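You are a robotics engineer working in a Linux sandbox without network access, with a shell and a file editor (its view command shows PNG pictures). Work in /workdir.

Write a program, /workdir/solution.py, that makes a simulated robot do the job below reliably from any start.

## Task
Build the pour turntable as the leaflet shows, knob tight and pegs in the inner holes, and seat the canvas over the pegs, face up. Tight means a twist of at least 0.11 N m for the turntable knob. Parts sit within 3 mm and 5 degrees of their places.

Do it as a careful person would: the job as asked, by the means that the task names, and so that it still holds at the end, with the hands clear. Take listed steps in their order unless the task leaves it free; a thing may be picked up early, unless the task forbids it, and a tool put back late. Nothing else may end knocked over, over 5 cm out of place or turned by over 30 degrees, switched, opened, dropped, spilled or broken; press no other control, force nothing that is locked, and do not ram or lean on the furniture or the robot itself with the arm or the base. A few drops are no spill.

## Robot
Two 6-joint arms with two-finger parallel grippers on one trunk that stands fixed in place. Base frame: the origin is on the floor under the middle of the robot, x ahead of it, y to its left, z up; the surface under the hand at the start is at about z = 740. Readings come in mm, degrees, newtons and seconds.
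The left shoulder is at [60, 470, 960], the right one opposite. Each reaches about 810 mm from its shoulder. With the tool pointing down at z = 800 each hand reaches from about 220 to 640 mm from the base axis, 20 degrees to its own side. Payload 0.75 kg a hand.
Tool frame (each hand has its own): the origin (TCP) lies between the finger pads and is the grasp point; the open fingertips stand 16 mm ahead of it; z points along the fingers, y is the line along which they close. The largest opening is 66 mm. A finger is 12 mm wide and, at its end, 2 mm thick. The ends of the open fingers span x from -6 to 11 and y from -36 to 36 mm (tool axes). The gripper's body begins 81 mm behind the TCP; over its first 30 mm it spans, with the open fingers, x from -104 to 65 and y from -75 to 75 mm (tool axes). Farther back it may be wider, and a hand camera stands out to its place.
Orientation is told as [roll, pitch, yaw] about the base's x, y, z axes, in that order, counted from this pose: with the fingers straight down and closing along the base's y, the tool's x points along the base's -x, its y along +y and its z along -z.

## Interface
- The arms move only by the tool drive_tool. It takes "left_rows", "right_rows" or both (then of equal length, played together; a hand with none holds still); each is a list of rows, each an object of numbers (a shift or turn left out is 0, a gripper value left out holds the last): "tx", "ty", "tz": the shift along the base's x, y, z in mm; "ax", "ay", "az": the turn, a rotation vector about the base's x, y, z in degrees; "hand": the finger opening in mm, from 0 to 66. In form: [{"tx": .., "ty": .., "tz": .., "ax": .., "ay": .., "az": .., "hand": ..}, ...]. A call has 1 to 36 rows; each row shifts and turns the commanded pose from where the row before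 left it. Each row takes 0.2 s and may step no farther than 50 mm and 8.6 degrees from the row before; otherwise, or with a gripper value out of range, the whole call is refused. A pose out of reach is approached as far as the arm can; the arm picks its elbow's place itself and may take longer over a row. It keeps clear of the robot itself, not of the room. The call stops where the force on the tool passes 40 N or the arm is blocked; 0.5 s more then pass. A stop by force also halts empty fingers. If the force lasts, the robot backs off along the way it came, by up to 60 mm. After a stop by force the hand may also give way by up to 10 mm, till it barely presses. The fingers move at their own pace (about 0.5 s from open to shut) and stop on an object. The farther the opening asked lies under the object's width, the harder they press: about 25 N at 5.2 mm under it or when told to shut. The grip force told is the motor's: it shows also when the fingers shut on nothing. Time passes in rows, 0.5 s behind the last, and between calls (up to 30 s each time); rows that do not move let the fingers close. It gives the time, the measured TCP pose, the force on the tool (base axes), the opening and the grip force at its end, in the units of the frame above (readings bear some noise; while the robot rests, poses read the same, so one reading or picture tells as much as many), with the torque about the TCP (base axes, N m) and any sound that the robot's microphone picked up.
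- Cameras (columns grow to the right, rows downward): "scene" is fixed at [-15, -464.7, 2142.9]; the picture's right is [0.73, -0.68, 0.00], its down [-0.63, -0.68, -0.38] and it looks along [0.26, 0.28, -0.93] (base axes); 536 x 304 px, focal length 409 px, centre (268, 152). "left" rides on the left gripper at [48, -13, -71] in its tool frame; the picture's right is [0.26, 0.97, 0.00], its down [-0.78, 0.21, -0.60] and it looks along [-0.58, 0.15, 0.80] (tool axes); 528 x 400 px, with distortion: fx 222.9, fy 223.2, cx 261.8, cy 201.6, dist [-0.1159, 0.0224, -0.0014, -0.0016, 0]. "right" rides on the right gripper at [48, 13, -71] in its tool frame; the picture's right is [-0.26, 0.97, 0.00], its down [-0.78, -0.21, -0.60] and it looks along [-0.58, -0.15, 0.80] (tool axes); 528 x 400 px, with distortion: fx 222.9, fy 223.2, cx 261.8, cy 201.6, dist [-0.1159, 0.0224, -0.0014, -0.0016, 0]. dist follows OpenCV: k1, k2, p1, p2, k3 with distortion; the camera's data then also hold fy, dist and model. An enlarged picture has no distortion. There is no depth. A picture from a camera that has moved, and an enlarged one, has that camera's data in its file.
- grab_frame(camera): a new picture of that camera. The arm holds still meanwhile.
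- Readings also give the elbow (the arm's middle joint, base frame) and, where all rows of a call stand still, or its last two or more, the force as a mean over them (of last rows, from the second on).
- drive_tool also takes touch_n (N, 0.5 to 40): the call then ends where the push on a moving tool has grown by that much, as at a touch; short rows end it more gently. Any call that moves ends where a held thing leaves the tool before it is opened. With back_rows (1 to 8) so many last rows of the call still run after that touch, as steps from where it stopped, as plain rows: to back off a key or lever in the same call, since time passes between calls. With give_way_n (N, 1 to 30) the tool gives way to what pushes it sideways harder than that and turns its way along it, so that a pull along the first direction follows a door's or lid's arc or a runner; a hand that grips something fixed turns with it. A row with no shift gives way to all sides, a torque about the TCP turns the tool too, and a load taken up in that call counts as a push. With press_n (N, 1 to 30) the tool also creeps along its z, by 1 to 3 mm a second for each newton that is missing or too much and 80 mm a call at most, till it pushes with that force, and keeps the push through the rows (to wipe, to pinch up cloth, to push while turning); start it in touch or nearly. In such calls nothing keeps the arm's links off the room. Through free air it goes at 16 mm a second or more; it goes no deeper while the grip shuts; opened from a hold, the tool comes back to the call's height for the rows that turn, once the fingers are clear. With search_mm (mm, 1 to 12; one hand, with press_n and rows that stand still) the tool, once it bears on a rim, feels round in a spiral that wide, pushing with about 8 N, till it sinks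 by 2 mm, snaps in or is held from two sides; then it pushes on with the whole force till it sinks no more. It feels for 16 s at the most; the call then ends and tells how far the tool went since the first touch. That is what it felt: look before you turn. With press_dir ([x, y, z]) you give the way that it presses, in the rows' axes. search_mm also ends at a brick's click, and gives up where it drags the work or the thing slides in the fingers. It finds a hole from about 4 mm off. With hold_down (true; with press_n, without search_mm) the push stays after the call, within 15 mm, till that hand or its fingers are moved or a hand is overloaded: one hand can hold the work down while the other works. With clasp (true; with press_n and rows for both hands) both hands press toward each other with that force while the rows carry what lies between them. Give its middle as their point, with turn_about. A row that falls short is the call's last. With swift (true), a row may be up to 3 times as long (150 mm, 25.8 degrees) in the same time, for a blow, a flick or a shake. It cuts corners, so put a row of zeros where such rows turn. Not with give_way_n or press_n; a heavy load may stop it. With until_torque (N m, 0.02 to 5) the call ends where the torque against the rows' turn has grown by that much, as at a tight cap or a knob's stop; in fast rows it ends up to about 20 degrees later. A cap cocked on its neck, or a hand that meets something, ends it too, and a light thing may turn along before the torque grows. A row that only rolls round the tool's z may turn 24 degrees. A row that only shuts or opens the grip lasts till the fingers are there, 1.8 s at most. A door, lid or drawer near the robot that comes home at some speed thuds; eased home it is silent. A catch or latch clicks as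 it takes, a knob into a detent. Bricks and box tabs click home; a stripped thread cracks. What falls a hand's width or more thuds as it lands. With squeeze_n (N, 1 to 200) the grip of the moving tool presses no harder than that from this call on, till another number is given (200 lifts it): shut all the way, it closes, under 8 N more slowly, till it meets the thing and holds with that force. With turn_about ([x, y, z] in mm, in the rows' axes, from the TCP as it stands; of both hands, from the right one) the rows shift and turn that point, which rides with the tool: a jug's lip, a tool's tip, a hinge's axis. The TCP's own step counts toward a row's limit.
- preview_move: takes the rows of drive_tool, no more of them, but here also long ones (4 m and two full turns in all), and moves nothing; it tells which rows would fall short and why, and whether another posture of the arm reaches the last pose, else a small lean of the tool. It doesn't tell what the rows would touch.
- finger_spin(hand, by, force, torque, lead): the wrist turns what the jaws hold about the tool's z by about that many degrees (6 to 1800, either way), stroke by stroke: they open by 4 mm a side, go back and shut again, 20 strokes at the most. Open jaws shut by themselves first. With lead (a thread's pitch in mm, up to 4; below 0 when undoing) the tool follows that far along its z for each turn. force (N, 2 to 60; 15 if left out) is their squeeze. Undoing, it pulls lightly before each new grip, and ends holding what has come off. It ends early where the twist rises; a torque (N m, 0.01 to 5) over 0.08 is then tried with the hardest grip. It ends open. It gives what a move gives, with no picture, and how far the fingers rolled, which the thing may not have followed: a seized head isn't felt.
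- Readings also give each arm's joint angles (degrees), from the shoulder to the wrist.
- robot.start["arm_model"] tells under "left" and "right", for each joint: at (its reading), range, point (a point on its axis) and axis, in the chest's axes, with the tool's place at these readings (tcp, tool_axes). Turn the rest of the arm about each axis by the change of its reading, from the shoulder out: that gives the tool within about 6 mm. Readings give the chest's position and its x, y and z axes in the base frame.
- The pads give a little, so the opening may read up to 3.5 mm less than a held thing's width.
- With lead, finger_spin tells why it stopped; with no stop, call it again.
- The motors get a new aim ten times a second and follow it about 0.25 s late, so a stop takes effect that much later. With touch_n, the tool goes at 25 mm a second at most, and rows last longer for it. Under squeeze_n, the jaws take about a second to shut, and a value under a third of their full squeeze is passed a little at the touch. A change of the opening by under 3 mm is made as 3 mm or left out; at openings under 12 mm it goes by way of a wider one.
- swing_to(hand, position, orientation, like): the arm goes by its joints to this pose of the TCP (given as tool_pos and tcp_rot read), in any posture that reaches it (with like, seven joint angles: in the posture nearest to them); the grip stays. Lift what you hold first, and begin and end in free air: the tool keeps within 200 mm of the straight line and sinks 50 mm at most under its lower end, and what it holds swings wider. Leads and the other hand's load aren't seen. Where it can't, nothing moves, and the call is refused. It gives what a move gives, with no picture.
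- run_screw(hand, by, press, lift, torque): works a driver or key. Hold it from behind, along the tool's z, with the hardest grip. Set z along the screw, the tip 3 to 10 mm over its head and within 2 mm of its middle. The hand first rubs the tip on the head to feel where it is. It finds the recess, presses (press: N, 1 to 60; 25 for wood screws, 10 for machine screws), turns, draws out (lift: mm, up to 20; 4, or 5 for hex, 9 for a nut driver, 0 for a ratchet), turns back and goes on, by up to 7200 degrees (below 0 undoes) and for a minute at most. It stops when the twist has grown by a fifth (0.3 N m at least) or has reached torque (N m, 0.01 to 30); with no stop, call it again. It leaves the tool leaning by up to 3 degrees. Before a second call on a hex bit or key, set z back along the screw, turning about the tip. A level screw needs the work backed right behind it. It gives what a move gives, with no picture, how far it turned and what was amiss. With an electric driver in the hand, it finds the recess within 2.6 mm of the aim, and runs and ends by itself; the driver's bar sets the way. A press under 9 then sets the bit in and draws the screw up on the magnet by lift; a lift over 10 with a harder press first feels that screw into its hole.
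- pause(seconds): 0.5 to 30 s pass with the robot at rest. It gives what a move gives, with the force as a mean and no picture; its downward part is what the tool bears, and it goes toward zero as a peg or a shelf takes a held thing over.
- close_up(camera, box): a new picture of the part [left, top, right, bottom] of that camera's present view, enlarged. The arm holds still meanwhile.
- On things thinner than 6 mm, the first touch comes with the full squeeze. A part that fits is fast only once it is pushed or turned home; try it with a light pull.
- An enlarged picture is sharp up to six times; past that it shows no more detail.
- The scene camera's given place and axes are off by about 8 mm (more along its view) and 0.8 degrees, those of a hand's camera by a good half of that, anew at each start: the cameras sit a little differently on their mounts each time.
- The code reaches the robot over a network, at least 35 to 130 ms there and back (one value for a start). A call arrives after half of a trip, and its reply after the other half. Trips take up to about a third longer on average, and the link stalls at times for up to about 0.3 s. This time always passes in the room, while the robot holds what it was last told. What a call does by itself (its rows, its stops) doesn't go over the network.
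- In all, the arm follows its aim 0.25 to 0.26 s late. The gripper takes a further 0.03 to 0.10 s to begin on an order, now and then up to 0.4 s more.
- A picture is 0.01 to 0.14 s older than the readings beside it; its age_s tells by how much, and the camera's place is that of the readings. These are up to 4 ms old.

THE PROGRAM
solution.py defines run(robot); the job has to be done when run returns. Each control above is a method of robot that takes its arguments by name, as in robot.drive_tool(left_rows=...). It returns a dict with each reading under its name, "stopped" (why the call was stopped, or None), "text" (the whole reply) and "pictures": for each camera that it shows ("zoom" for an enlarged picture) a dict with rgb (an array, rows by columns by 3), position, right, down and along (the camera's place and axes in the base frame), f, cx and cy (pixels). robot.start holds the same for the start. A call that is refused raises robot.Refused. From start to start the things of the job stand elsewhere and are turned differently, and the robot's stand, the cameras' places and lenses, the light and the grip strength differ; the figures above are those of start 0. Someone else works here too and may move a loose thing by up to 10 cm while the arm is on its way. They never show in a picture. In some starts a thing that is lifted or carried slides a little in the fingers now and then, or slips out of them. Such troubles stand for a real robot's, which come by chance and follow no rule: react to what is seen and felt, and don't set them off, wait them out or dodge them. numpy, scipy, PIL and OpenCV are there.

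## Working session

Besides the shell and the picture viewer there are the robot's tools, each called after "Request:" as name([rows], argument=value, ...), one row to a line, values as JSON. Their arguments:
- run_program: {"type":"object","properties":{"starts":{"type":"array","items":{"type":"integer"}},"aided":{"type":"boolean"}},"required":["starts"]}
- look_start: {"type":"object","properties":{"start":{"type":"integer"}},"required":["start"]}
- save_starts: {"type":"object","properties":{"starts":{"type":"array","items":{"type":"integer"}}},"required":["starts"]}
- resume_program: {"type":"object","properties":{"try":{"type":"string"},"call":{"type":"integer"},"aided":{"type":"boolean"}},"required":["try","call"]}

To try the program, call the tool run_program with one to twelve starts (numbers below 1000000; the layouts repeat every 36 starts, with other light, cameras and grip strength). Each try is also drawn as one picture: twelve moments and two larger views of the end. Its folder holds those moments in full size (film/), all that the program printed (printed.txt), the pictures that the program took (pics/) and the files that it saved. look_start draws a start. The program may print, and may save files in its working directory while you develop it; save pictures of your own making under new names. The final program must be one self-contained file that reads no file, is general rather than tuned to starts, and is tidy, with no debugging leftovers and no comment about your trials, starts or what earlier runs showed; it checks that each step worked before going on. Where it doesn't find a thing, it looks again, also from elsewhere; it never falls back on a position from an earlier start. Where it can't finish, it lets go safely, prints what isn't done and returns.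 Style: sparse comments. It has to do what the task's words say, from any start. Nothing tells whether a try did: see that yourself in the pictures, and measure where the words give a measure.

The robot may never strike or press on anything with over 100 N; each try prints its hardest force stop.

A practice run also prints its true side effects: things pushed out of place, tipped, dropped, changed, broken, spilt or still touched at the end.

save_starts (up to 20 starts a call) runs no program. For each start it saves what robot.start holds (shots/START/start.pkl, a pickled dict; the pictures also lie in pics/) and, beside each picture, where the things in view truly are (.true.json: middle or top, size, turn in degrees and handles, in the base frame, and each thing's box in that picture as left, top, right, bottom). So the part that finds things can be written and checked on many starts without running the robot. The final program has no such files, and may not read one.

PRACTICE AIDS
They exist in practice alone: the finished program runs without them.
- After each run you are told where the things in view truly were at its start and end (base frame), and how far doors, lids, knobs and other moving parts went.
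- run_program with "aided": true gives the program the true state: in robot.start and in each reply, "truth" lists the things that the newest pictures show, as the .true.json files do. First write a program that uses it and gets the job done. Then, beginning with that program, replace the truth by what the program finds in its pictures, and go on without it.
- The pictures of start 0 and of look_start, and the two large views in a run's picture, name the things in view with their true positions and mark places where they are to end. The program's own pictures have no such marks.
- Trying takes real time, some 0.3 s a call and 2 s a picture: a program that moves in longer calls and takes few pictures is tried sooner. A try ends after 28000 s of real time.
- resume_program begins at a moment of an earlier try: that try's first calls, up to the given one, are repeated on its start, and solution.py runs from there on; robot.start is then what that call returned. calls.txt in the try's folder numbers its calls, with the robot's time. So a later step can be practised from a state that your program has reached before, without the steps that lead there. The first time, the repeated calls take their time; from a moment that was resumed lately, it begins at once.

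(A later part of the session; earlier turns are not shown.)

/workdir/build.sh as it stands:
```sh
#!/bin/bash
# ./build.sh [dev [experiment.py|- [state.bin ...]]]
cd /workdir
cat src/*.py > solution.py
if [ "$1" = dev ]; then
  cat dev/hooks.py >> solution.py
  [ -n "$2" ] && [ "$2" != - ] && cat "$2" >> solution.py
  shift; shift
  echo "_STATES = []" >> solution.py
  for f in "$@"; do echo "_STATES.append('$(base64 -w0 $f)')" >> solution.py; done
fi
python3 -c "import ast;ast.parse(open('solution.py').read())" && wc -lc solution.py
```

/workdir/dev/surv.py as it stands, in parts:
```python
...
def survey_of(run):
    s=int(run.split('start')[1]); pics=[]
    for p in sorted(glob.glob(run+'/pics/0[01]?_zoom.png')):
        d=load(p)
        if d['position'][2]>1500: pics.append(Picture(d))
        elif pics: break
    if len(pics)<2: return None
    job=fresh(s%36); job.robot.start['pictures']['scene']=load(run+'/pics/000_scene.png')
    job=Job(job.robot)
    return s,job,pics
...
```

```bash
cd /workdir && grep -H "twist True" runs/069_start*/log.txt | sed 's/runs.069_//; s/.log.txt//' | cut -c1-170; python3 - <<'EOF'
import glob,ast,collections,re
T=[]
for f in sorted(glob.glob('/workdir/runs/069_start*/log.txt')):
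    s=open(f).read()
    L=[l for l in s.split('\n') if 'measure_seat' in l and '[([' in l]
    t=ast.literal_eval(L[-1][L[-1].index('[(['):]); T+=[(p[2],p[0][2]) for p in t if p[0][2]>820]
    print(f[23:-8], [l.split('seated')[1][:12] for l in s.split('\n') if 'seated' in l][-1], len(re.findall('take width 2[12]',s)), end=' |')
print(collections.Counter(T).most_common())
EOF
dev/S 069 | cut -c1-160 | head -30
```

```text
start1012: 556  twist True q6 15 Tz 0.34 F [6.  8.6 1.8] [([365.0, -20.0, 839.0], 118.0, 0), ([365.0, -20.0, 790.0], -122.0, 0)]
start1053: 525  twist True q6 16 Tz 0.41 F [-4.6 -5.5 -6.7] [([395.0, -41.0, 839.0], 90.0, 0), ([395.0, -41.0, 790.0], 1.0, 0)]
start1053: 837  twist True q6 -140 Tz 0.42 F [4.6 4.3 2.8] [([388.0, -70.0, 839.0], 91.0, 0), ([388.0, -70.0, 790.0], 2.0, 0)]
start177: 596  twist True q6 17 Tz 0.34 F [-4.1 -5.4 -5.7] [([408.0, -46.0, 839.0], -44.0, 0), ([408.0, -46.0, 790.0], 109.0, 0)]
start178: 535  twist True q6 13 Tz 0.38 F [-4.2 -5.2 -5.6] [([403.0, -36.0, 839.0], 145.0, 0), ([403.0, -36.0, 790.0], -93.0, 0)]
start179: 537  twist True q6 21 Tz 0.35 F [-4.4 -6.  -6.5] [([416.0, -72.0, 839.0], -87.0, 0), ([416.0, -72.0, 790.0], -135.0, 0)]
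start181: 472  twist True q6 11 Tz 0.49 F [4.3 4.1 1.3] [([394.0, -39.0, 839.0], 92.0, 0), ([394.0, -39.0, 790.0], 129.0, 0)]
start182: 529  twist True q6 10 Tz 0.35 F [ 1.   1.2 -3.3] [([421.0, -117.0, 839.0], -59.0, 0), ([421.0, -117.0, 790.0], -107.0, 0)]
start183: 531  twist True q6 16 Tz 0.28 F [4.2 2.8 0.7] [([412.0, -110.0, 839.0], -72.0, 0), ([412.0, -110.0, 790.0], -173.0, 0)]
start184: 524  twist True q6 7 Tz 0.29 F [-2.6 -2.3 -3.3] [([374.0, -27.0, 839.0], 132.0, 0), ([374.0, -27.0, 790.0], -117.0, 0)]
start186: 503  twist True q6 23 Tz 0.3 F [5.6 6.1 0.8] [([469.0, -81.0, 839.0], 149.0, 0), ([469.0, -81.0, 790.0], -96.0, 0)]
start187: 516  twist True q6 18 Tz 0.33 F [5.2 4.5 1.9] [([404.0, -37.0, 839.0], 117.0, 0), ([404.0, -38.0, 790.0], -18.0, 0)]
start188: 542  twist True q6 17 Tz 0.37 F [-0.1  0.1 -4.5] [([364.0, -33.0, 839.0], -40.0, 0), ([364.0, -33.0, 790.0], -103.0, 0)]
1012  [0.6 0.9] [ 4 |1053  [0.6 0.4] [ 4 |177  [0.7 1. ] [ 4 |178  [0.6 0.6] [ 4 |179  [1.3 0.7] [ 4 |181  [0.4 0.9] [ 5 |182  [0.7 0.7] [ 5 |183  [1.8 1. ] [ 4 |184  [0.6 0.5] [ 4 |186  [0.7 0.7] [ 4 |187  [1.4 0.6] [ 4 |188  [1.4 0.9] [ 6 |[((1, 830.0), 15), ((2, 830.0), 12), ((3, 831.0), 9), ((0, 830.0), 8), ((3, 830.0), 2), ((4, 831.0), 1), ((2, 831.0), 1)]
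== 069_start1012  881 END t=1207 real=1295 in calls 1084
 236  move_aside blue arm
 311  rub True (0.3,0.4,-0.1|4) (-0.5,-1.7,-4.0|-0)
 417  rub True (-0.0,0.1,-0.0|10) (-0.8,-1.8,-0.8|2) (-1.0,-1.9,-1.8|1)
 431  turn_table 29.999999999999996
 736   turn_table 29.999999999999996
 813   see l peg share 0.76 n 33 d 105 off 1.6 FAILED
 875  seated [2.7 0.8] [ 0.3  0.2 -0.2 -0.4 -0.7 -2.2] [([364.0, -21.0, 851.0], -77.0, 0), ([365.0, -20.0, 790.0], -122.0, 0)]
 875  seated [2.7 0.8] [ 0.3  0.2 -0.2 -0.4 -0.7 -2.2] [([364.0, -21.0, 851.0], -77.0, 0), ([365.0, -20.0, 790.0], -122.0, 0)]
 875  seated [2.7 0.8] [ 0.3  0.2 -0.2 -0.4 -0.7 -2.2] [([364.0, -21.0, 851.0], -77.0, 0), ([365.0, -20.0, 790.0], -122.0, 0)]
 875  seated [2.7 0.8] [ 0.3  0.2 -0.2 -0.4 -0.7 -2.2] [([364.0, -21.0, 851.0], -77.0, 0), ([365.0, -20.0, 790.0], -122.0, 0)]
 879  seated [0.6 0.9] [-0.1 -0.1 -0.2 -0.  -0.9  0.3] [([364.0, -21.0, 852.0], -77.0, 0), ([365.0, -20.0, 790.0], -122.0, 0)]
== 069_start1053  918 END t=1160 real=1329 in calls 1120
  90   STOPPED stopped in row 25 (right hand): the held thing left the tool; the commanded pose is now the measured one
 225  rub True (-0.2,-0.1,-6.3|2)
 358  rub True (-0.0,0.3,-0.5|6) (0.0,0.2,-0.7|5) (-0.1,0.0,-0.7|4) (0.2,0.2,-0.7|7) (0.2,0.0,-0.8|6) (0.2,0.1,-0.8|3) (0.4,0.2,-0
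 436  see r knob share 0.76 n 90 d 105 off 2.1 FAILED
 592   rub True (-0.5,-0.7,-1.9|10)
 743   see l peg share 0.77 n 38 d 107 off 0.3 FAILED
 901  seated [2.7 0.9] [ 0.1  0.3  0.1 -0.   0.9 -2.2] [([388.0, -68.0, 851.0], -85.0, 1), ([388.0, -70.0, 790.0], 2.0, 0)]
 901  seated [2.7 0.9] [ 0.1  0.3  0.1 -0.   0.9 -2.2] [([388.0, -68.0, 851.0], -85.0, 1), ([388.0, -70.0, 790.0], 2.0, 0)]
 907  seated [4.2 1.2] [ 0.5  0.   0.2  1.1 -0.6 -3.6] [([389.0, -70.0, 850.0], -85.0, 1), ([388.0, -70.0, 790.0], 2.0, 0)]
 912  seated [3.1 0.8] [ 0.3 -0.   0.2  0.4 -0.7 -2.8] [([389.0, -70.0, 851.0], -85.0, 1), ([388.0, -70.0, 790.0], 2.0, 0)]
 916  seated [0.6 0.4] [ 0.1  0.1  0.   0.2 -0.4  0.4] [([388.0, -70.0, 852.0], -85.0, 0), ([388.0, -70.0, 790.0], 2.0, 0)]
== 069_start177  942 END t=1193 real=1318 in calls 1116
  46  move_aside blue arm
  79  move_aside bearing
 137  move_aside knob
 193  STOPPED stopped in row 6 (right hand): the held thing left the tool; the commanded pose is now the measured one
 235  rub True (0.2,-0.2,-0.7|14) (-1.0,-1.0,-3.3|1)
```

```bash
cd /workdir && ./build.sh && sed -n 1,40p solution.py && grep -n "print(\|open(\|truth\|pickle\|time\.\|TODO\|start [0-9]" solution.py; python3 -m pyflakes solution.py 2>&1 | head; python3 - <<'EOF'
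import ast,re
s=open('/workdir/solution.py').read(); t=ast.parse(s)
names=[n.name for n in ast.walk(t) if isinstance(n,(ast.FunctionDef,ast.ClassDef))]+[x.id for n in t.body if isinstance(n,ast.Assign) for g in n.targets for x in ast.walk(g) if isinstance(x,ast.Name)]
print([n for n in names if len(re.findall(r'\b'+n+r'\b',s))<2], max(map(len,s.split('\n'))), s.count('\n'))
EOF
grep -n "#" solution.py | grep -v -- "-----" | cut -c1-30,60-200 | wc -l
```

```text
  2480 125887 solution.py
"""Build the pour turntable and seat the canvas on its pegs.

Lengths are in mm and angles in radians. Poses are 4x4 matrices; a part's origin is the middle of its underside.
"""
import collections
import contextlib
import functools
import itertools

import cv2
import numpy as np
from scipy.spatial import ConvexHull
from scipy.spatial.transform import Rotation

TABLE = 740.0
DEG = np.pi / 180
UP = np.array([0.0, 0.0, 1.0])


class Trouble(Exception):
    """A step did not work out."""


# ---------------------------------------------------------------- poses

def turn(v):
    return cv2.Rodrigues(np.asarray(v, float))[0]


def rotvec(R):
    return Rotation.from_matrix(R).as_rotvec()


def pose(R=np.eye(3), p=(0, 0, 0)):
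    T = np.eye(4)
    T[:3, :3], T[:3, 3] = R, p
    return T


def shift(x=0.0, y=0.0, z=0.0):
1019:        """An enlarged picture of the points, or None if they are out of view, and the joint angles at that time."""
2446:                print(f'Trying again: {trouble}.')
2477:        print('The turntable is built and the canvas is seated.')
2479:        print(f'Stopped: {trouble}. Not done: {", ".join(name for name, _, _ in steps)}.')
python3.13: No module named pyflakes
[] 130 2480
30
```

```bash
cd /workdir && cp solution.py dev/solution_070.py && rm -rf dev/src_070 && cp -r src dev/src_070 && ls -d runs/*_start2[0-9][0-9] 2>/dev/null | head; df -h /workdir | tail -1
```

```text
/dev/vda        252G   19G   63G  23% /
```

Request:
run_program(starts=[200,201,202,203,204,205,206,207,208,209,210,211])

```text
start 200: the program ran to its end; ended at 2571 s after 1936 calls; force stops 0; side effects: none; picture: runs/070_start200/film.png
truly, at the start (base frame, mm): turntable base middle [454.0, -48.0, 790.0], turned -98.0 degrees; thrust bearing middle [427.0, -384.0, 746.0], turned 42.0 degrees; turntable hub middle [422.0, -280.0, 756.0], turned -90.0 degrees; blue turntable arm middle [239.0, -355.0, 746.0], turned -97.0 degrees; silver turntable arm middle [326.0, -348.0, 746.0], turned -97.0 degrees; brass collar middle [290.0, -124.0, 746.0], turned 94.0 degrees; canvas peg middle [334.0, 433.0, 762.0], turned 63.0 degrees; canvas peg middle [250.0, 409.0, 762.0], turned -29.0 degrees; canvas peg middle [271.0, 238.0, 762.0], turned 94.0 degrees; canvas peg middle [307.0, -42.0, 762.0], turned -49.0 degrees; class canvas middle [415.0, 260.0, 793.0], turned -90.0 degrees; turntable knob middle [466.0, -178.0, 747.0], turned 115.0 degrees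; turntable leaflet middle [666.0, -113.0, 873.0], turned -91.0 degrees
truly, at the end (base frame, mm): turntable base middle [416.0, -80.0, 790.0], turned -107.0 degrees; thrust bearing middle [416.0, -80.0, 775.0], turned 44.0 degrees; turntable hub middle [416.0, -79.0, 797.0], turned -149.0 degrees; blue turntable arm middle [417.0, -80.0, 813.0], turned 124.0 degrees; silver turntable arm middle [417.0, -80.0, 813.0], turned 32.0 degrees; brass collar middle [416.0, -80.0, 825.0], turned 61.0 degrees; canvas peg middle [366.0, -3.0, 830.0], turned -176.0 degrees; canvas peg middle [496.0, -31.0, 830.0], turned 9.0 degrees; canvas peg middle [338.0, -128.0, 830.0], turned 123.0 degrees; canvas peg middle [468.0, -156.0, 830.0], turned 134.0 degrees; class canvas middle [417.0, -81.0, 852.0], turned -103.0 degrees
Trying again: the blue arm does not go into its place.
Trying again: the blue arm does not go into its place.
Trying again: the blue arm does not go into its place.
Trying again: the blue arm does not go into its place.
The turntable is built and the canvas is seated.

start 201: the program ran to its end; ended at 1275 s after 895 calls; force stops 0; side effects: none; picture: runs/070_start201/film.png
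truly, at the start (base frame, mm): turntable base middle [557.0, -82.0, 790.0], turned 91.0 degrees; thrust bearing middle [494.0, -532.0, 746.0], turned 70.0 degrees; turntable hub middle [545.0, -308.0, 756.0], turned -76.0 degrees; blue turntable arm middle [311.0, -428.0, 746.0], turned -89.0 degrees; silver turntable arm middle [350.0, -439.0, 746.0], turned -89.0 degrees; brass collar middle [258.0, -463.0, 746.0], turned -159.0 degrees; canvas peg middle [322.0, 336.0, 762.0], turned -178.0 degrees; canvas peg middle [346.0, 176.0, 751.0], turned 91.0 degrees; canvas peg middle [285.0, 135.0, 767.0], turned -90.0 degrees; canvas peg middle [352.0, -149.0, 762.0], turned 73.0 degrees; class canvas middle [465.0, 160.0, 793.0], turned -90.0 degrees; turntable knob middle [557.0, -538.0, 747.0], turned -116.0 degrees
truly, at the end (base frame, mm): turntable base middle [454.0, -111.0, 790.0], turned 46.0 degrees; turntable hub middle [453.0, -111.0, 797.0], turned -43.0 degrees; blue turntable arm middle [453.0, -111.0, 813.0], turned 138.0 degrees; canvas peg middle [385.0, -49.0, 830.0], turned 79.0 degrees; canvas peg middle [391.0, -178.0, 833.0], turned -54.0 degrees; canvas peg middle [517.0, -43.0, 830.0], turned -126.0 degrees; canvas peg middle [522.0, -174.0, 830.0], turned 49.0 degrees; class canvas middle [452.0, -112.0, 852.0], turned -88.0 degrees
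The turntable is built and the canvas is seated.

start 202: the program ran to its end; ended at 1264 s after 867 calls; force stops 0; side effects: none; picture: runs/070_start202/film.png
truly, at the start (base frame, mm): turntable base middle [390.0, -27.0, 790.0], turned 7.0 degrees; thrust bearing middle [703.0, -388.0, 746.0], turned 10.0 degrees; turntable hub middle [501.0, -278.0, 756.0], turned -82.0 degrees; blue turntable arm middle [260.0, -434.0, 746.0], turned -95.0 degrees; silver turntable arm middle [343.0, -344.0, 746.0], turned -91.0 degrees; brass collar middle [444.0, -451.0, 746.0], turned -11.0 degrees; canvas peg middle [279.0, 351.0, 762.0], turned -92.0 degrees; canvas peg middle [331.0, 277.0, 762.0], turned 147.0 degrees; canvas peg middle [359.0, 198.0, 751.0], turned -94.0 degrees; canvas peg middle [248.0, -125.0, 762.0], turned -37.0 degrees; class canvas middle [465.0, 210.0, 793.0], turned -90.0 degrees; turntable knob middle [457.0, -560.0, 747.0], turned -11.0 degrees
truly, at the end (base frame, mm): turntable base middle [386.0, -67.0, 790.0], turned 10.0 degrees; turntable hub middle [386.0, -68.0, 797.0], turned -139.0 degrees; blue turntable arm middle [386.0, -68.0, 813.0], turned 39.0 degrees; silver turntable arm middle [386.0, -67.0, 813.0], turned 130.0 degrees; canvas peg middle [458.0, -11.0, 830.0], turned 126.0 degrees; canvas peg middle [445.0, -138.0, 831.0], turned 4.0 degrees; canvas peg middle [327.0, 3.0, 830.0], turned -131.0 degrees; class canvas middle [386.0, -68.0, 852.0], turned -96.0 degrees
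Trying again: the peg is no longer where it was.
The turntable is built and the canvas is seated.

start 203: the program ran to its end; ended at 1319 s after 986 calls; force stops 0; side effects: none; picture: runs/070_start203/film.png
truly, at the start (base frame, mm): turntable base middle [590.0, 23.0, 790.0], turned 6.0 degrees; thrust bearing middle [567.0, -398.0, 746.0], turned -138.0 degrees; turntable hub middle [576.0, -195.0, 756.0], turned -22.0 degrees; blue turntable arm middle [342.0, -380.0, 746.0], turned -82.0 degrees; silver turntable arm middle [431.0, -352.0, 746.0], turned -90.0 degrees; brass collar middle [393.0, -140.0, 746.0], turned 150.0 degrees; canvas peg middle [331.0, 440.0, 762.0], turned -91.0 degrees; canvas peg middle [335.0, 285.0, 767.0], turned -90.0 degrees; canvas peg middle [335.0, 235.0, 767.0], turned -90.0 degrees; canvas peg middle [364.0, 89.0, 762.0], turned 125.0 degrees; class canvas middle [515.0, 260.0, 793.0], turned -90.0 degrees; turntable knob middle [705.0, -274.0, 747.0], turned 144.0 degrees
truly, at the end (base frame, mm): turntable base middle [378.0, -35.0, 790.0], turned 25.0 degrees; turntable hub middle [378.0, -34.0, 797.0], turned 26.0 degrees; blue turntable arm middle [378.0, -34.0, 813.0], turned -154.0 degrees; silver turntable arm middle [378.0, -34.0, 813.0], turned -63.0 degrees; brass collar middle [378.0, -34.0, 825.0], turned -171.0 degrees; canvas peg middle [337.0, 48.0, 830.0], turned -154.0 degrees; canvas peg middle [461.0, 6.0, 830.0], turned 38.0 degrees; canvas peg middle [295.0, -75.0, 830.0], turned 17.0 degrees; canvas peg middle [421.0, -117.0, 830.0], turned 161.0 degrees; class canvas middle [379.0, -35.0, 852.0], turned -109.0 degrees; turntable knob middle [378.0, -35.0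, 839.0], turned 167.0 degrees
The turntable is built and the canvas is seated.

start 204: the program ran to its end; ended at 1663 s after 1207 calls; force stops 0; side effects: none; picture: runs/070_start204/film.png
truly, at the start (base frame, mm): turntable base middle [516.0, 42.0, 790.0], turned 176.0 degrees; thrust bearing middle [594.0, -480.0, 746.0], turned 127.0 degrees; turntable hub middle [637.0, -180.0, 756.0], turned -7.0 degrees; blue turntable arm middle [390.0, -427.0, 746.0], turned 102.0 degrees; silver turntable arm middle [485.0, -263.0, 746.0], turned -96.0 degrees; brass collar middle [617.0, -290.0, 746.0], turned -43.0 degrees; canvas peg middle [434.0, 437.0, 762.0], turned -113.0 degrees; canvas peg middle [443.0, 301.0, 751.0], turned -168.0 degrees; canvas peg middle [437.0, 256.0, 751.0], turned 91.0 degrees; canvas peg middle [398.0, -42.0, 762.0], turned 80.0 degrees; class canvas middle [565.0, 260.0, 793.0], turned -90.0 degrees; turntable knob middle [713.0, -313.0, 747.0], turned 127.0 degrees
truly, at the end (base frame, mm): turntable base middle [413.0, -47.0, 790.0], turned 154.0 degrees; turntable hub middle [413.0, -47.0, 797.0], turned 117.0 degrees; blue turntable arm middle [412.0, -47.0, 813.0], turned 29.0 degrees; silver turntable arm middle [412.0, -47.0, 813.0], turned -63.0 degrees; canvas peg middle [455.0, -129.0, 830.0], turned 1.0 degrees; canvas peg middle [370.0, 35.0, 830.0], turned -68.0 degrees; canvas peg middle [331.0, -91.0, 830.0], turned 175.0 degrees; canvas peg middle [493.0, -2.0, 830.0], turned -163.0 degrees; class canvas middle [413.0, -47.0, 852.0], turned -107.0 degrees
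Trying again: the peg is not on the turntable.
Trying again: the peg cannot be reached.
The turntable is built and the canvas is seated.

start 205: the program ran to its end; ended at 1273 s after 969 calls; force stops 0; side effects: none; picture: runs/070_start205/film.png
truly, at the start (base frame, mm): turntable base middle [491.0, -18.0, 790.0], turned 178.0 degrees; thrust bearing middle [511.0, -434.0, 746.0], turned -120.0 degrees; turntable hub middle [671.0, -123.0, 756.0], turned -4.0 degrees; blue turntable arm middle [377.0, -372.0, 746.0], turned -99.0 degrees; silver turntable arm middle [438.0, -487.0, 746.0], turned 88.0 degrees; brass collar middle [555.0, -294.0, 746.0], turned -31.0 degrees; canvas peg middle [490.0, 349.0, 762.0], turned 119.0 degrees; canvas peg middle [429.0, 282.0, 751.0], turned -96.0 degrees; canvas peg middle [385.0, 185.0, 767.0], turned -90.0 degrees; canvas peg middle [627.0, 78.0, 762.0], turned -171.0 degrees; class canvas middle [565.0, 210.0, 793.0], turned -90.0 degrees; turntable knob middle [580.0, -573.0, 747.0], turned 128.0 degrees
truly, at the end (base frame, mm): turntable base middle [439.0, -69.0, 790.0], turned 176.0 degrees; turntable hub middle [439.0, -69.0, 797.0], turned -149.0 degrees; blue turntable arm middle [439.0, -69.0, 813.0], turned 121.0 degrees; silver turntable arm middle [439.0, -68.0, 813.0], turned -151.0 degrees; brass collar middle [439.0, -69.0, 825.0], turned -111.0 degrees; canvas peg middle [520.0, -24.0, 830.0], turned 50.0 degrees; canvas peg middle [393.0, 11.0, 831.0], turned 161.0 degrees; canvas peg middle [486.0, -148.0, 830.0], turned 118.0 degrees; canvas peg middle [358.0, -112.0, 831.0], turned 154.0 degrees; class canvas middle [439.0, -70.0, 852.0], turned -105.0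 degrees
Trying again: the peg cannot be reached.
The turntable is built and the canvas is seated.

start 206: the program ran to its end; ended at 1098 s after 629 calls; force stops 0; side effects: none; picture: runs/070_start206/film.png
truly, at the start (base frame, mm): turntable base middle [552.0, 43.0, 790.0], turned -27.0 degrees; thrust bearing middle [557.0, -152.0, 746.0], turned 112.0 degrees; turntable hub middle [687.0, -204.0, 756.0], turned 13.0 degrees; blue turntable arm middle [319.0, -242.0, 746.0], turned -98.0 degrees; silver turntable arm middle [419.0, -354.0, 746.0], turned 94.0 degrees; brass collar middle [355.0, -54.0, 746.0], turned 53.0 degrees; canvas peg middle [368.0, 507.0, 762.0], turned -117.0 degrees; canvas peg middle [343.0, 447.0, 762.0], turned -145.0 degrees; canvas peg middle [399.0, 289.0, 751.0], turned -87.0 degrees; canvas peg middle [337.0, 89.0, 762.0], turned -165.0 degrees; class canvas middle [515.0, 310.0, 793.0], turned -90.0 degrees; turntable knob middle [630.0, -460.0, 747.0], turned 35.0 degrees
truly, at the end (base frame, mm): turntable base middle [443.0, -92.0, 790.0], turned -32.0 degrees; thrust bearing middle [444.0, -92.0, 775.0], turned 130.0 degrees; turntable hub middle [443.0, -92.0, 797.0], turned 62.0 degrees; blue turntable arm middle [443.0, -92.0, 813.0], turned -118.0 degrees; silver turntable arm middle [444.0, -92.0, 813.0], turned -29.0 degrees; brass collar middle [443.0, -92.0, 825.0], turned -37.0 degrees; canvas peg middle [368.0, 507.0, 762.0], turned -117.0 degrees; canvas peg middle [343.0, 447.0, 762.0], turned -145.0 degrees; canvas peg middle [399.0, 289.0, 751.0], turned -87.0 degrees; canvas peg middle [337.0, 89.0, 762.0], turned -165.0 degrees; class canvas middle [515.0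, 310.0, 793.0], turned -90.0 degrees; turntable knob middle [487.0, -82.0, 796.0], turned -60.0 degrees
Trying again: the collar slipped out of the fingers.
Trying again: the knob has not taken the thread.
Trying again: the knob cannot be reached.
Trying again: the knob could not be made out.
Trying again: the knob could not be made out.
Trying again: the knob could not be made out.
Stopped: the knob could not be made out. Not done: tightening the knob, setting the pegs, seating the canvas.

start 207: the program ran to its end; ended at 1114 s after 804 calls; force stops 0; side effects: none; picture: runs/070_start207/film.png
truly, at the start (base frame, mm): turntable base middle [445.0, 5.0, 790.0], turned 42.0 degrees; thrust bearing middle [501.0, -395.0, 746.0], turned 31.0 degrees; turntable hub middle [548.0, -204.0, 756.0], turned 26.0 degrees; blue turntable arm middle [298.0, -439.0, 746.0], turned -83.0 degrees; silver turntable arm middle [390.0, -365.0, 746.0], turned -85.0 degrees; brass collar middle [541.0, -319.0, 746.0], turned -12.0 degrees; canvas peg middle [386.0, 449.0, 762.0], turned -13.0 degrees; canvas peg middle [316.0, 268.0, 762.0], turned -2.0 degrees; canvas peg middle [260.0, 103.0, 762.0], turned 154.0 degrees; canvas peg middle [257.0, -37.0, 762.0], turned 67.0 degrees; class canvas middle [465.0, 260.0, 793.0], turned -90.0 degrees; turntable knob middle [550.0, -476.0, 747.0], turned 168.0 degrees
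truly, at the end (base frame, mm): turntable base middle [392.0, -67.0, 790.0], turned 76.0 degrees; turntable hub middle [392.0, -66.0, 797.0], turned 48.0 degrees; blue turntable arm middle [392.0, -66.0, 813.0], turned -133.0 degrees; silver turntable arm middle [392.0, -66.0, 813.0], turned -42.0 degrees; brass collar middle [392.0, -67.0, 825.0], turned 25.0 degrees; canvas peg middle [324.0, -4.0, 830.0], turned -54.0 degrees; canvas peg middle [454.0, 2.0, 830.0], turned -51.0 degrees; canvas peg middle [329.0, -134.0, 830.0], turned 100.0 degrees; canvas peg middle [460.0, -129.0, 830.0], turned -12.0 degrees; class canvas middle [392.0, -67.0, 852.0], turned -87.0 degrees
The turntable is built and the canvas is seated.

start 208: the program ran to its end; ended at 1210 s after 956 calls; force stops 0; side effects: none; picture: runs/070_start208/film.png
truly, at the start (base frame, mm): turntable base middle [473.0, 9.0, 790.0], turned -90.0 degrees; thrust bearing middle [530.0, -199.0, 746.0], turned 143.0 degrees; turntable hub middle [639.0, -126.0, 756.0], turned -177.0 degrees; blue turntable arm middle [446.0, -359.0, 746.0], turned 51.0 degrees; silver turntable arm middle [697.0, -517.0, 746.0], turned -28.0 degrees; brass collar middle [521.0, -111.0, 746.0], turned 113.0 degrees; canvas peg middle [404.0, 387.0, 762.0], turned 100.0 degrees; canvas peg middle [385.0, 235.0, 767.0], turned -90.0 degrees; canvas peg middle [431.0, 212.0, 762.0], turned -85.0 degrees; canvas peg middle [352.0, -70.0, 762.0], turned -36.0 degrees; class canvas middle [565.0, 210.0, 793.0], turned -90.0 degrees; turntable knob middle [684.0, -322.0, 747.0], turned -95.0 degrees
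truly, at the end (base frame, mm): turntable base middle [413.0, -74.0, 790.0], turned -101.0 degrees; thrust bearing middle [413.0, -74.0, 775.0], turned -179.0 degrees; turntable hub middle [413.0, -74.0, 797.0], turned -60.0 degrees; blue turntable arm middle [412.0, -74.0, 813.0], turned 122.0 degrees; silver turntable arm middle [412.0, -74.0, 813.0], turned 30.0 degrees; canvas peg middle [363.0, 4.0, 830.0], turned 98.0 degrees; canvas peg middle [332.0, -120.0, 830.0], turned -80.0 degrees; canvas peg middle [493.0, -28.0, 830.0], turned -127.0 degrees; canvas peg middle [462.0, -152.0, 830.0], turned -6.0 degrees; class canvas middle [413.0, -74.0, 852.0], turned -104.0 degrees
The turntable is built and the canvas is seated.

start 209: the program ran to its end; ended at 1134 s after 842 calls; force stops 0; side effects: none; picture: runs/070_start209/film.png
truly, at the start (base frame, mm): turntable base middle [430.0, 16.0, 790.0], turned 21.0 degrees; thrust bearing middle [490.0, -144.0, 746.0], turned 36.0 degrees; turntable hub middle [483.0, -250.0, 756.0], turned -7.0 degrees; blue turntable arm middle [282.0, -378.0, 746.0], turned -113.0 degrees; silver turntable arm middle [405.0, -487.0, 746.0], turned -76.0 degrees; brass collar middle [579.0, -151.0, 746.0], turned 22.0 degrees; canvas peg middle [234.0, 390.0, 762.0], turned -16.0 degrees; canvas peg middle [235.0, 285.0, 767.0], turned -90.0 degrees; canvas peg middle [251.0, 20.0, 762.0], turned 0.0 degrees; canvas peg middle [256.0, -70.0, 762.0], turned -166.0 degrees; class canvas middle [415.0, 260.0, 793.0], turned -90.0 degrees; turntable knob middle [569.0, -374.0, 747.0], turned 156.0 degrees; turntable leaflet middle [732.0, -3.0, 873.0], turned -97.0 degrees
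truly, at the end (base frame, mm): turntable base middle [375.0, -31.0, 790.0], turned 15.0 degrees; thrust bearing middle [375.0, -30.0, 775.0], turned 33.0 degrees; turntable hub middle [376.0, -30.0, 797.0], turned 16.0 degrees; silver turntable arm middle [376.0, -30.0, 813.0], turned 109.0 degrees; brass collar middle [376.0, -31.0, 825.0], turned 36.0 degrees; canvas peg middle [288.0, -56.0, 831.0], turned 140.0 degrees; class canvas middle [376.0, -31.0, 852.0], turned -117.0 degrees
The turntable is built and the canvas is seated.

start 210: the program ran to its end; ended at 1232 s after 967 calls; force stops 0; side effects: none; picture: runs/070_start210/film.png
truly, at the start (base frame, mm): turntable base middle [426.0, 141.0, 790.0], turned 94.0 degrees; thrust bearing middle [523.0, -308.0, 746.0], turned 177.0 degrees; turntable hub middle [558.0, -176.0, 756.0], turned 62.0 degrees; blue turntable arm middle [262.0, -258.0, 746.0], turned -90.0 degrees; silver turntable arm middle [361.0, -314.0, 746.0], turned 85.0 degrees; brass collar middle [494.0, -71.0, 746.0], turned 100.0 degrees; canvas peg middle [298.0, 474.0, 762.0], turned 152.0 degrees; canvas peg middle [320.0, 391.0, 762.0], turned 65.0 degrees; canvas peg middle [285.0, 335.0, 767.0], turned -90.0 degrees; canvas peg middle [272.0, 145.0, 762.0], turned 4.0 degrees; class canvas middle [465.0, 360.0, 793.0], turned -90.0 degrees; turntable knob middle [396.0, -37.0, 747.0], turned 43.0 degrees
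truly, at the end (base frame, mm): turntable base middle [365.0, -24.0, 790.0], turned 72.0 degrees; turntable hub middle [365.0, -24.0, 797.0], turned 100.0 degrees; silver turntable arm middle [365.0, -24.0, 813.0], turned 102.0 degrees; brass collar middle [365.0, -24.0, 825.0], turned 57.0 degrees; canvas peg middle [346.0, 66.0, 830.0], turned 0.0 degrees; canvas peg middle [275.0, -42.0, 830.0], turned 73.0 degrees; canvas peg middle [456.0, -5.0, 830.0], turned -176.0 degrees; canvas peg middle [385.0, -115.0, 830.0], turned 45.0 degrees; class canvas middle [365.0, -24.0, 852.0], turned -123.0 degrees; turntable knob middle [365.0, -24.0, 839.0], turned -175.0 degrees
Trying again: the fingers did not get hold of the silver arm.
The turntable is built and the canvas is seated.

start 211: the program ran to its end; ended at 1244 s after 897 calls; force stops 0; side effects: none; picture: runs/070_start211/film.png
truly, at the start (base frame, mm): turntable base middle [514.0, -213.0, 790.0], turned -2.0 degrees; thrust bearing middle [599.0, -417.0, 746.0], turned 109.0 degrees; turntable hub middle [349.0, -80.0, 756.0], turned 167.0 degrees; blue turntable arm middle [620.0, -580.0, 746.0], turned 160.0 degrees; silver turntable arm middle [384.0, -401.0, 746.0], turned -91.0 degrees; brass collar middle [651.0, -152.0, 746.0], turned -88.0 degrees; canvas peg middle [501.0, 373.0, 762.0], turned 130.0 degrees; canvas peg middle [335.0, 235.0, 767.0], turned -90.0 degrees; canvas peg middle [376.0, 188.0, 762.0], turned 112.0 degrees; canvas peg middle [433.0, 53.0, 762.0], turned 91.0 degrees; class canvas middle [515.0, 210.0, 793.0], turned -90.0 degrees; turntable knob middle [331.0, -353.0, 747.0], turned -153.0 degrees
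truly, at the end (base frame, mm): turntable base middle [433.0, -93.0, 790.0], turned 3.0 degrees; turntable hub middle [432.0, -93.0, 797.0], turned 119.0 degrees; blue turntable arm middle [433.0, -93.0, 813.0], turned -149.0 degrees; silver turntable arm middle [433.0, -93.0, 813.0], turned 119.0 degrees; canvas peg middle [511.0, -45.0, 830.0], turned 24.0 degrees; canvas peg middle [354.0, -140.0, 830.0], turned 58.0 degrees; canvas peg middle [477.0, -174.0, 830.0], turned -153.0 degrees; class canvas middle [432.0, -93.0, 852.0], turned -105.0 degrees; turntable knob middle [433.0, -93.0, 839.0], turned -2.0 degrees
The turntable is built and the canvas is seated.
```

```bash
cd /workdir && cmp solution.py dev/solution_070.py; ls runs/070_start206/pics | grep png | tr '\n' ' ' | sed 's/_zoom.png//g'; echo; awk 'NR>=440 && NR<=540' runs/070_start206/calls.txt | awk '{printf "%s:%s:%s ", $1,$2,substr($4,1,2)}'
```

```text
000_left.png 000_right.png 000_scene.png 007 008 009 010 013 015 017 020 022 024 027 032 034 037 039 042 045 048 051 052 053 054 057 081 084 104 107 108 110 127 130 147 149 164 166 168 217 221 223 240 242 244 288 290 307 309 311 342 345 348 350 366 369 371 402 406 409 411 430 432 448 450 452 477 480 482 497 500 502 513 519 520 521 522 525 526 529 530 531 532 535 537 538 540 541 544 545 546 547 549 551 553 555 561 562 564 565 568 569 570 571 574 577 579 582 583 584 585 587 590 591 594 595 598 602 603 606 607 611 612 613 614 617 619 620 623 624 626 627 628 629 631 634 635 638 639 643 645 647 651 652 653 654 657 659 661 664 665 666 667 669 671 673 676 678 679 681 682 
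440:529.2:cl 441:530.4:dr 442:531.9:dr 443:532.7:dr 444:533.5:dr 445:534.2:dr 446:535.0:dr 447:535.7:dr 448:536.5:dr 449:537.3:dr 450:538.1:dr 451:538.9:dr 452:539.8:dr 453:541.2:dr 454:542.8:dr 455:542.8:cl 456:550.3:dr 457:550.3:cl 458:552.0:dr 459:552.1:cl 460:553.0:dr 461:553.7:dr 462:554.5:dr 463:555.3:dr 464:556.0:dr 465:556.8:dr 466:557.5:dr 467:564.9:dr 468:565.9:dr 469:573.4:dr 470:573.5:cl 471:574.6:dr 472:576.7:dr 473:582.1:dr 474:582.9:sw 475:582.9:cl 476:583.0:cl 477:583.0:cl 478:583.1:cl 479:587.0:dr 480:592.9:dr 481:593.0:cl 482:593.1:cl 483:610.6:dr 484:611.4:sw 485:611.5:cl 486:611.5:cl 487:611.6:cl 488:611.6:cl 489:618.0:dr 490:618.1:cl 491:624.6:dr 492:624.6:cl 493:629.8:cl 494:645.7:dr 495:645.8:cl 496:650.0:cl 497:667.1:dr 498:667.1:cl 499:667.2:cl 500:667.3:cl 501:667.3:cl 502:673.8:dr 503:673.8:cl 504:682.8:dr 505:682.9:cl 506:686.2:dr 507:686.3:cl 508:694.6:dr 509:694.6:cl 510:697.9:dr 511:701.2:dr 512:708.4:dr 513:709.2:sw 514:709.2:cl 515:711.6:cl 516:717.4:dr 517:717.4:cl 518:719.5:cl 519:730.2:dr 520:731.0:sw 521:731.0:cl 522:731.1:cl 523:731.1:cl 524:731.1:cl 525:736.7:dr 526:737.5:sw 527:737.5:cl 528:745.9:dr 529:746.0:cl 530:749.3:dr 531:749.4:cl 532:759.3:dr 533:760.6:dr 534:760.7:cl 535:760.7:cl 536:760.8:cl 537:760.9:cl 538:766.7:dr 539:766.8:cl 540:772.4:dr 
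```

View /workdir/runs/070_start206/film.png

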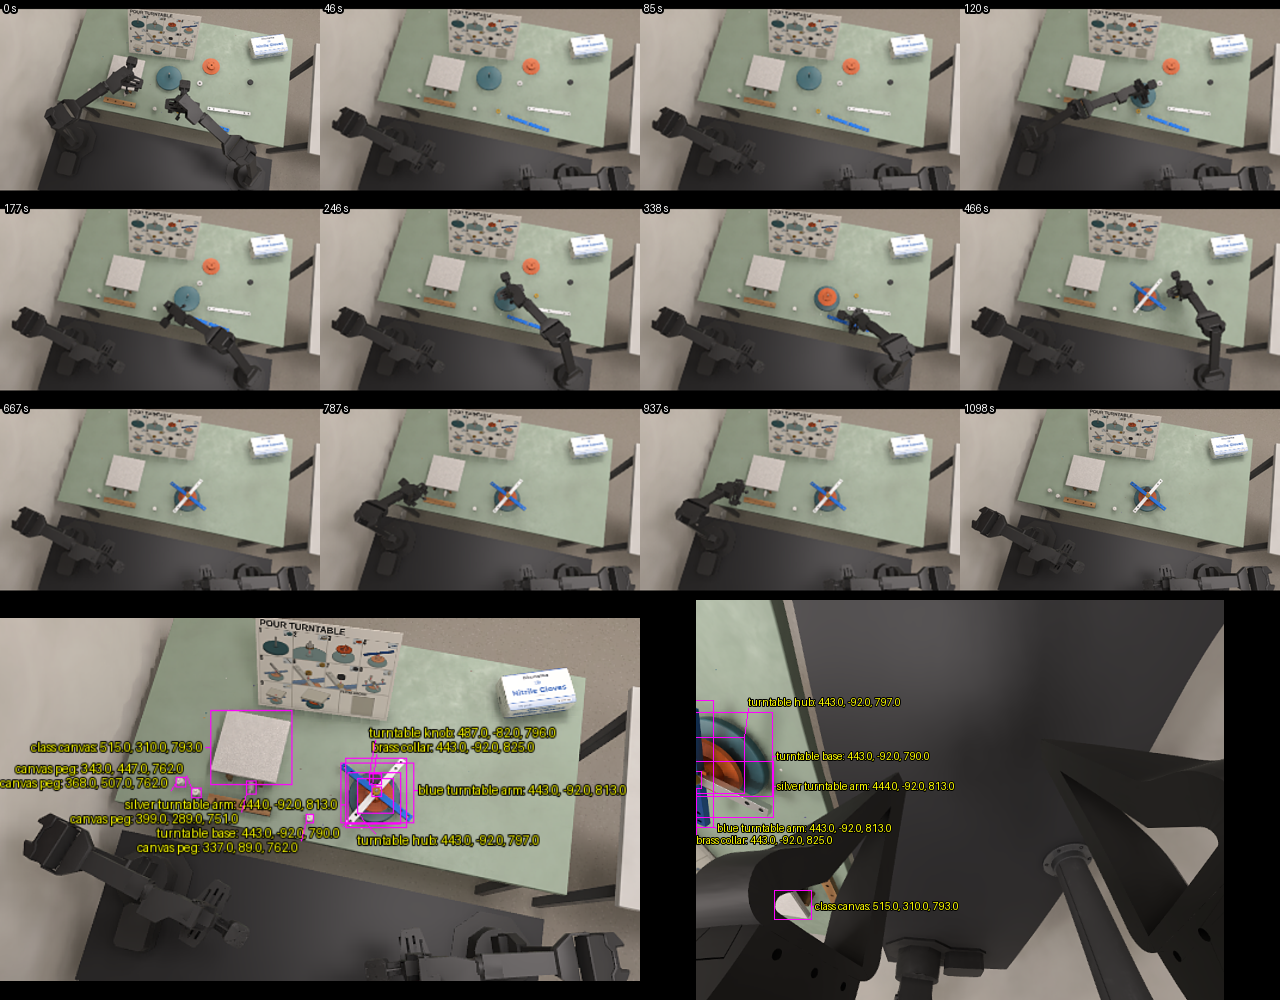

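```bash
cd /workdir && cmp solution.py dev/solution_070.py && echo same && wc -l solution.py && ls runs | tail -14 && for s in 200 201 202 203 204 205 206 207 208 209 210 211; do echo "== $s"; cat runs/070_start$s/printed.txt | tail -15; done; ls runs/070_start201
```

```text
same
2480 solution.py
069_start187
069_start188
070_start200
070_start201
070_start202
070_start203
070_start204
070_start205
070_start206
070_start207
070_start208
070_start209
070_start210
070_start211
== 200
Trying again: the blue arm does not go into its place.
Trying again: the blue arm does not go into its place.
Trying again: the blue arm does not go into its place.
Trying again: the blue arm does not go into its place.
The turntable is built and the canvas is seated.
== 201
The turntable is built and the canvas is seated.
== 202
Trying again: the peg is no longer where it was.
The turntable is built and the canvas is seated.
== 203
The turntable is built and the canvas is seated.
== 204
Trying again: the peg is not on the turntable.
Trying again: the peg cannot be reached.
The turntable is built and the canvas is seated.
== 205
Trying again: the peg cannot be reached.
The turntable is built and the canvas is seated.
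== 206
Trying again: the collar slipped out of the fingers.
Trying again: the knob has not taken the thread.
Trying again: the knob cannot be reached.
Trying again: the knob could not be made out.
Trying again: the knob could not be made out.
Trying again: the knob could not be made out.
Stopped: the knob could not be made out. Not done: tightening the knob, setting the pegs, seating the canvas.
== 207
The turntable is built and the canvas is seated.
== 208
The turntable is built and the canvas is seated.
== 209
The turntable is built and the canvas is seated.
== 210
Trying again: the fingers did not get hold of the silver arm.
The turntable is built and the canvas is seated.
== 211
The turntable is built and the canvas is seated.
calls.txt
film
film.png
pics
printed.txt
solution.py
```

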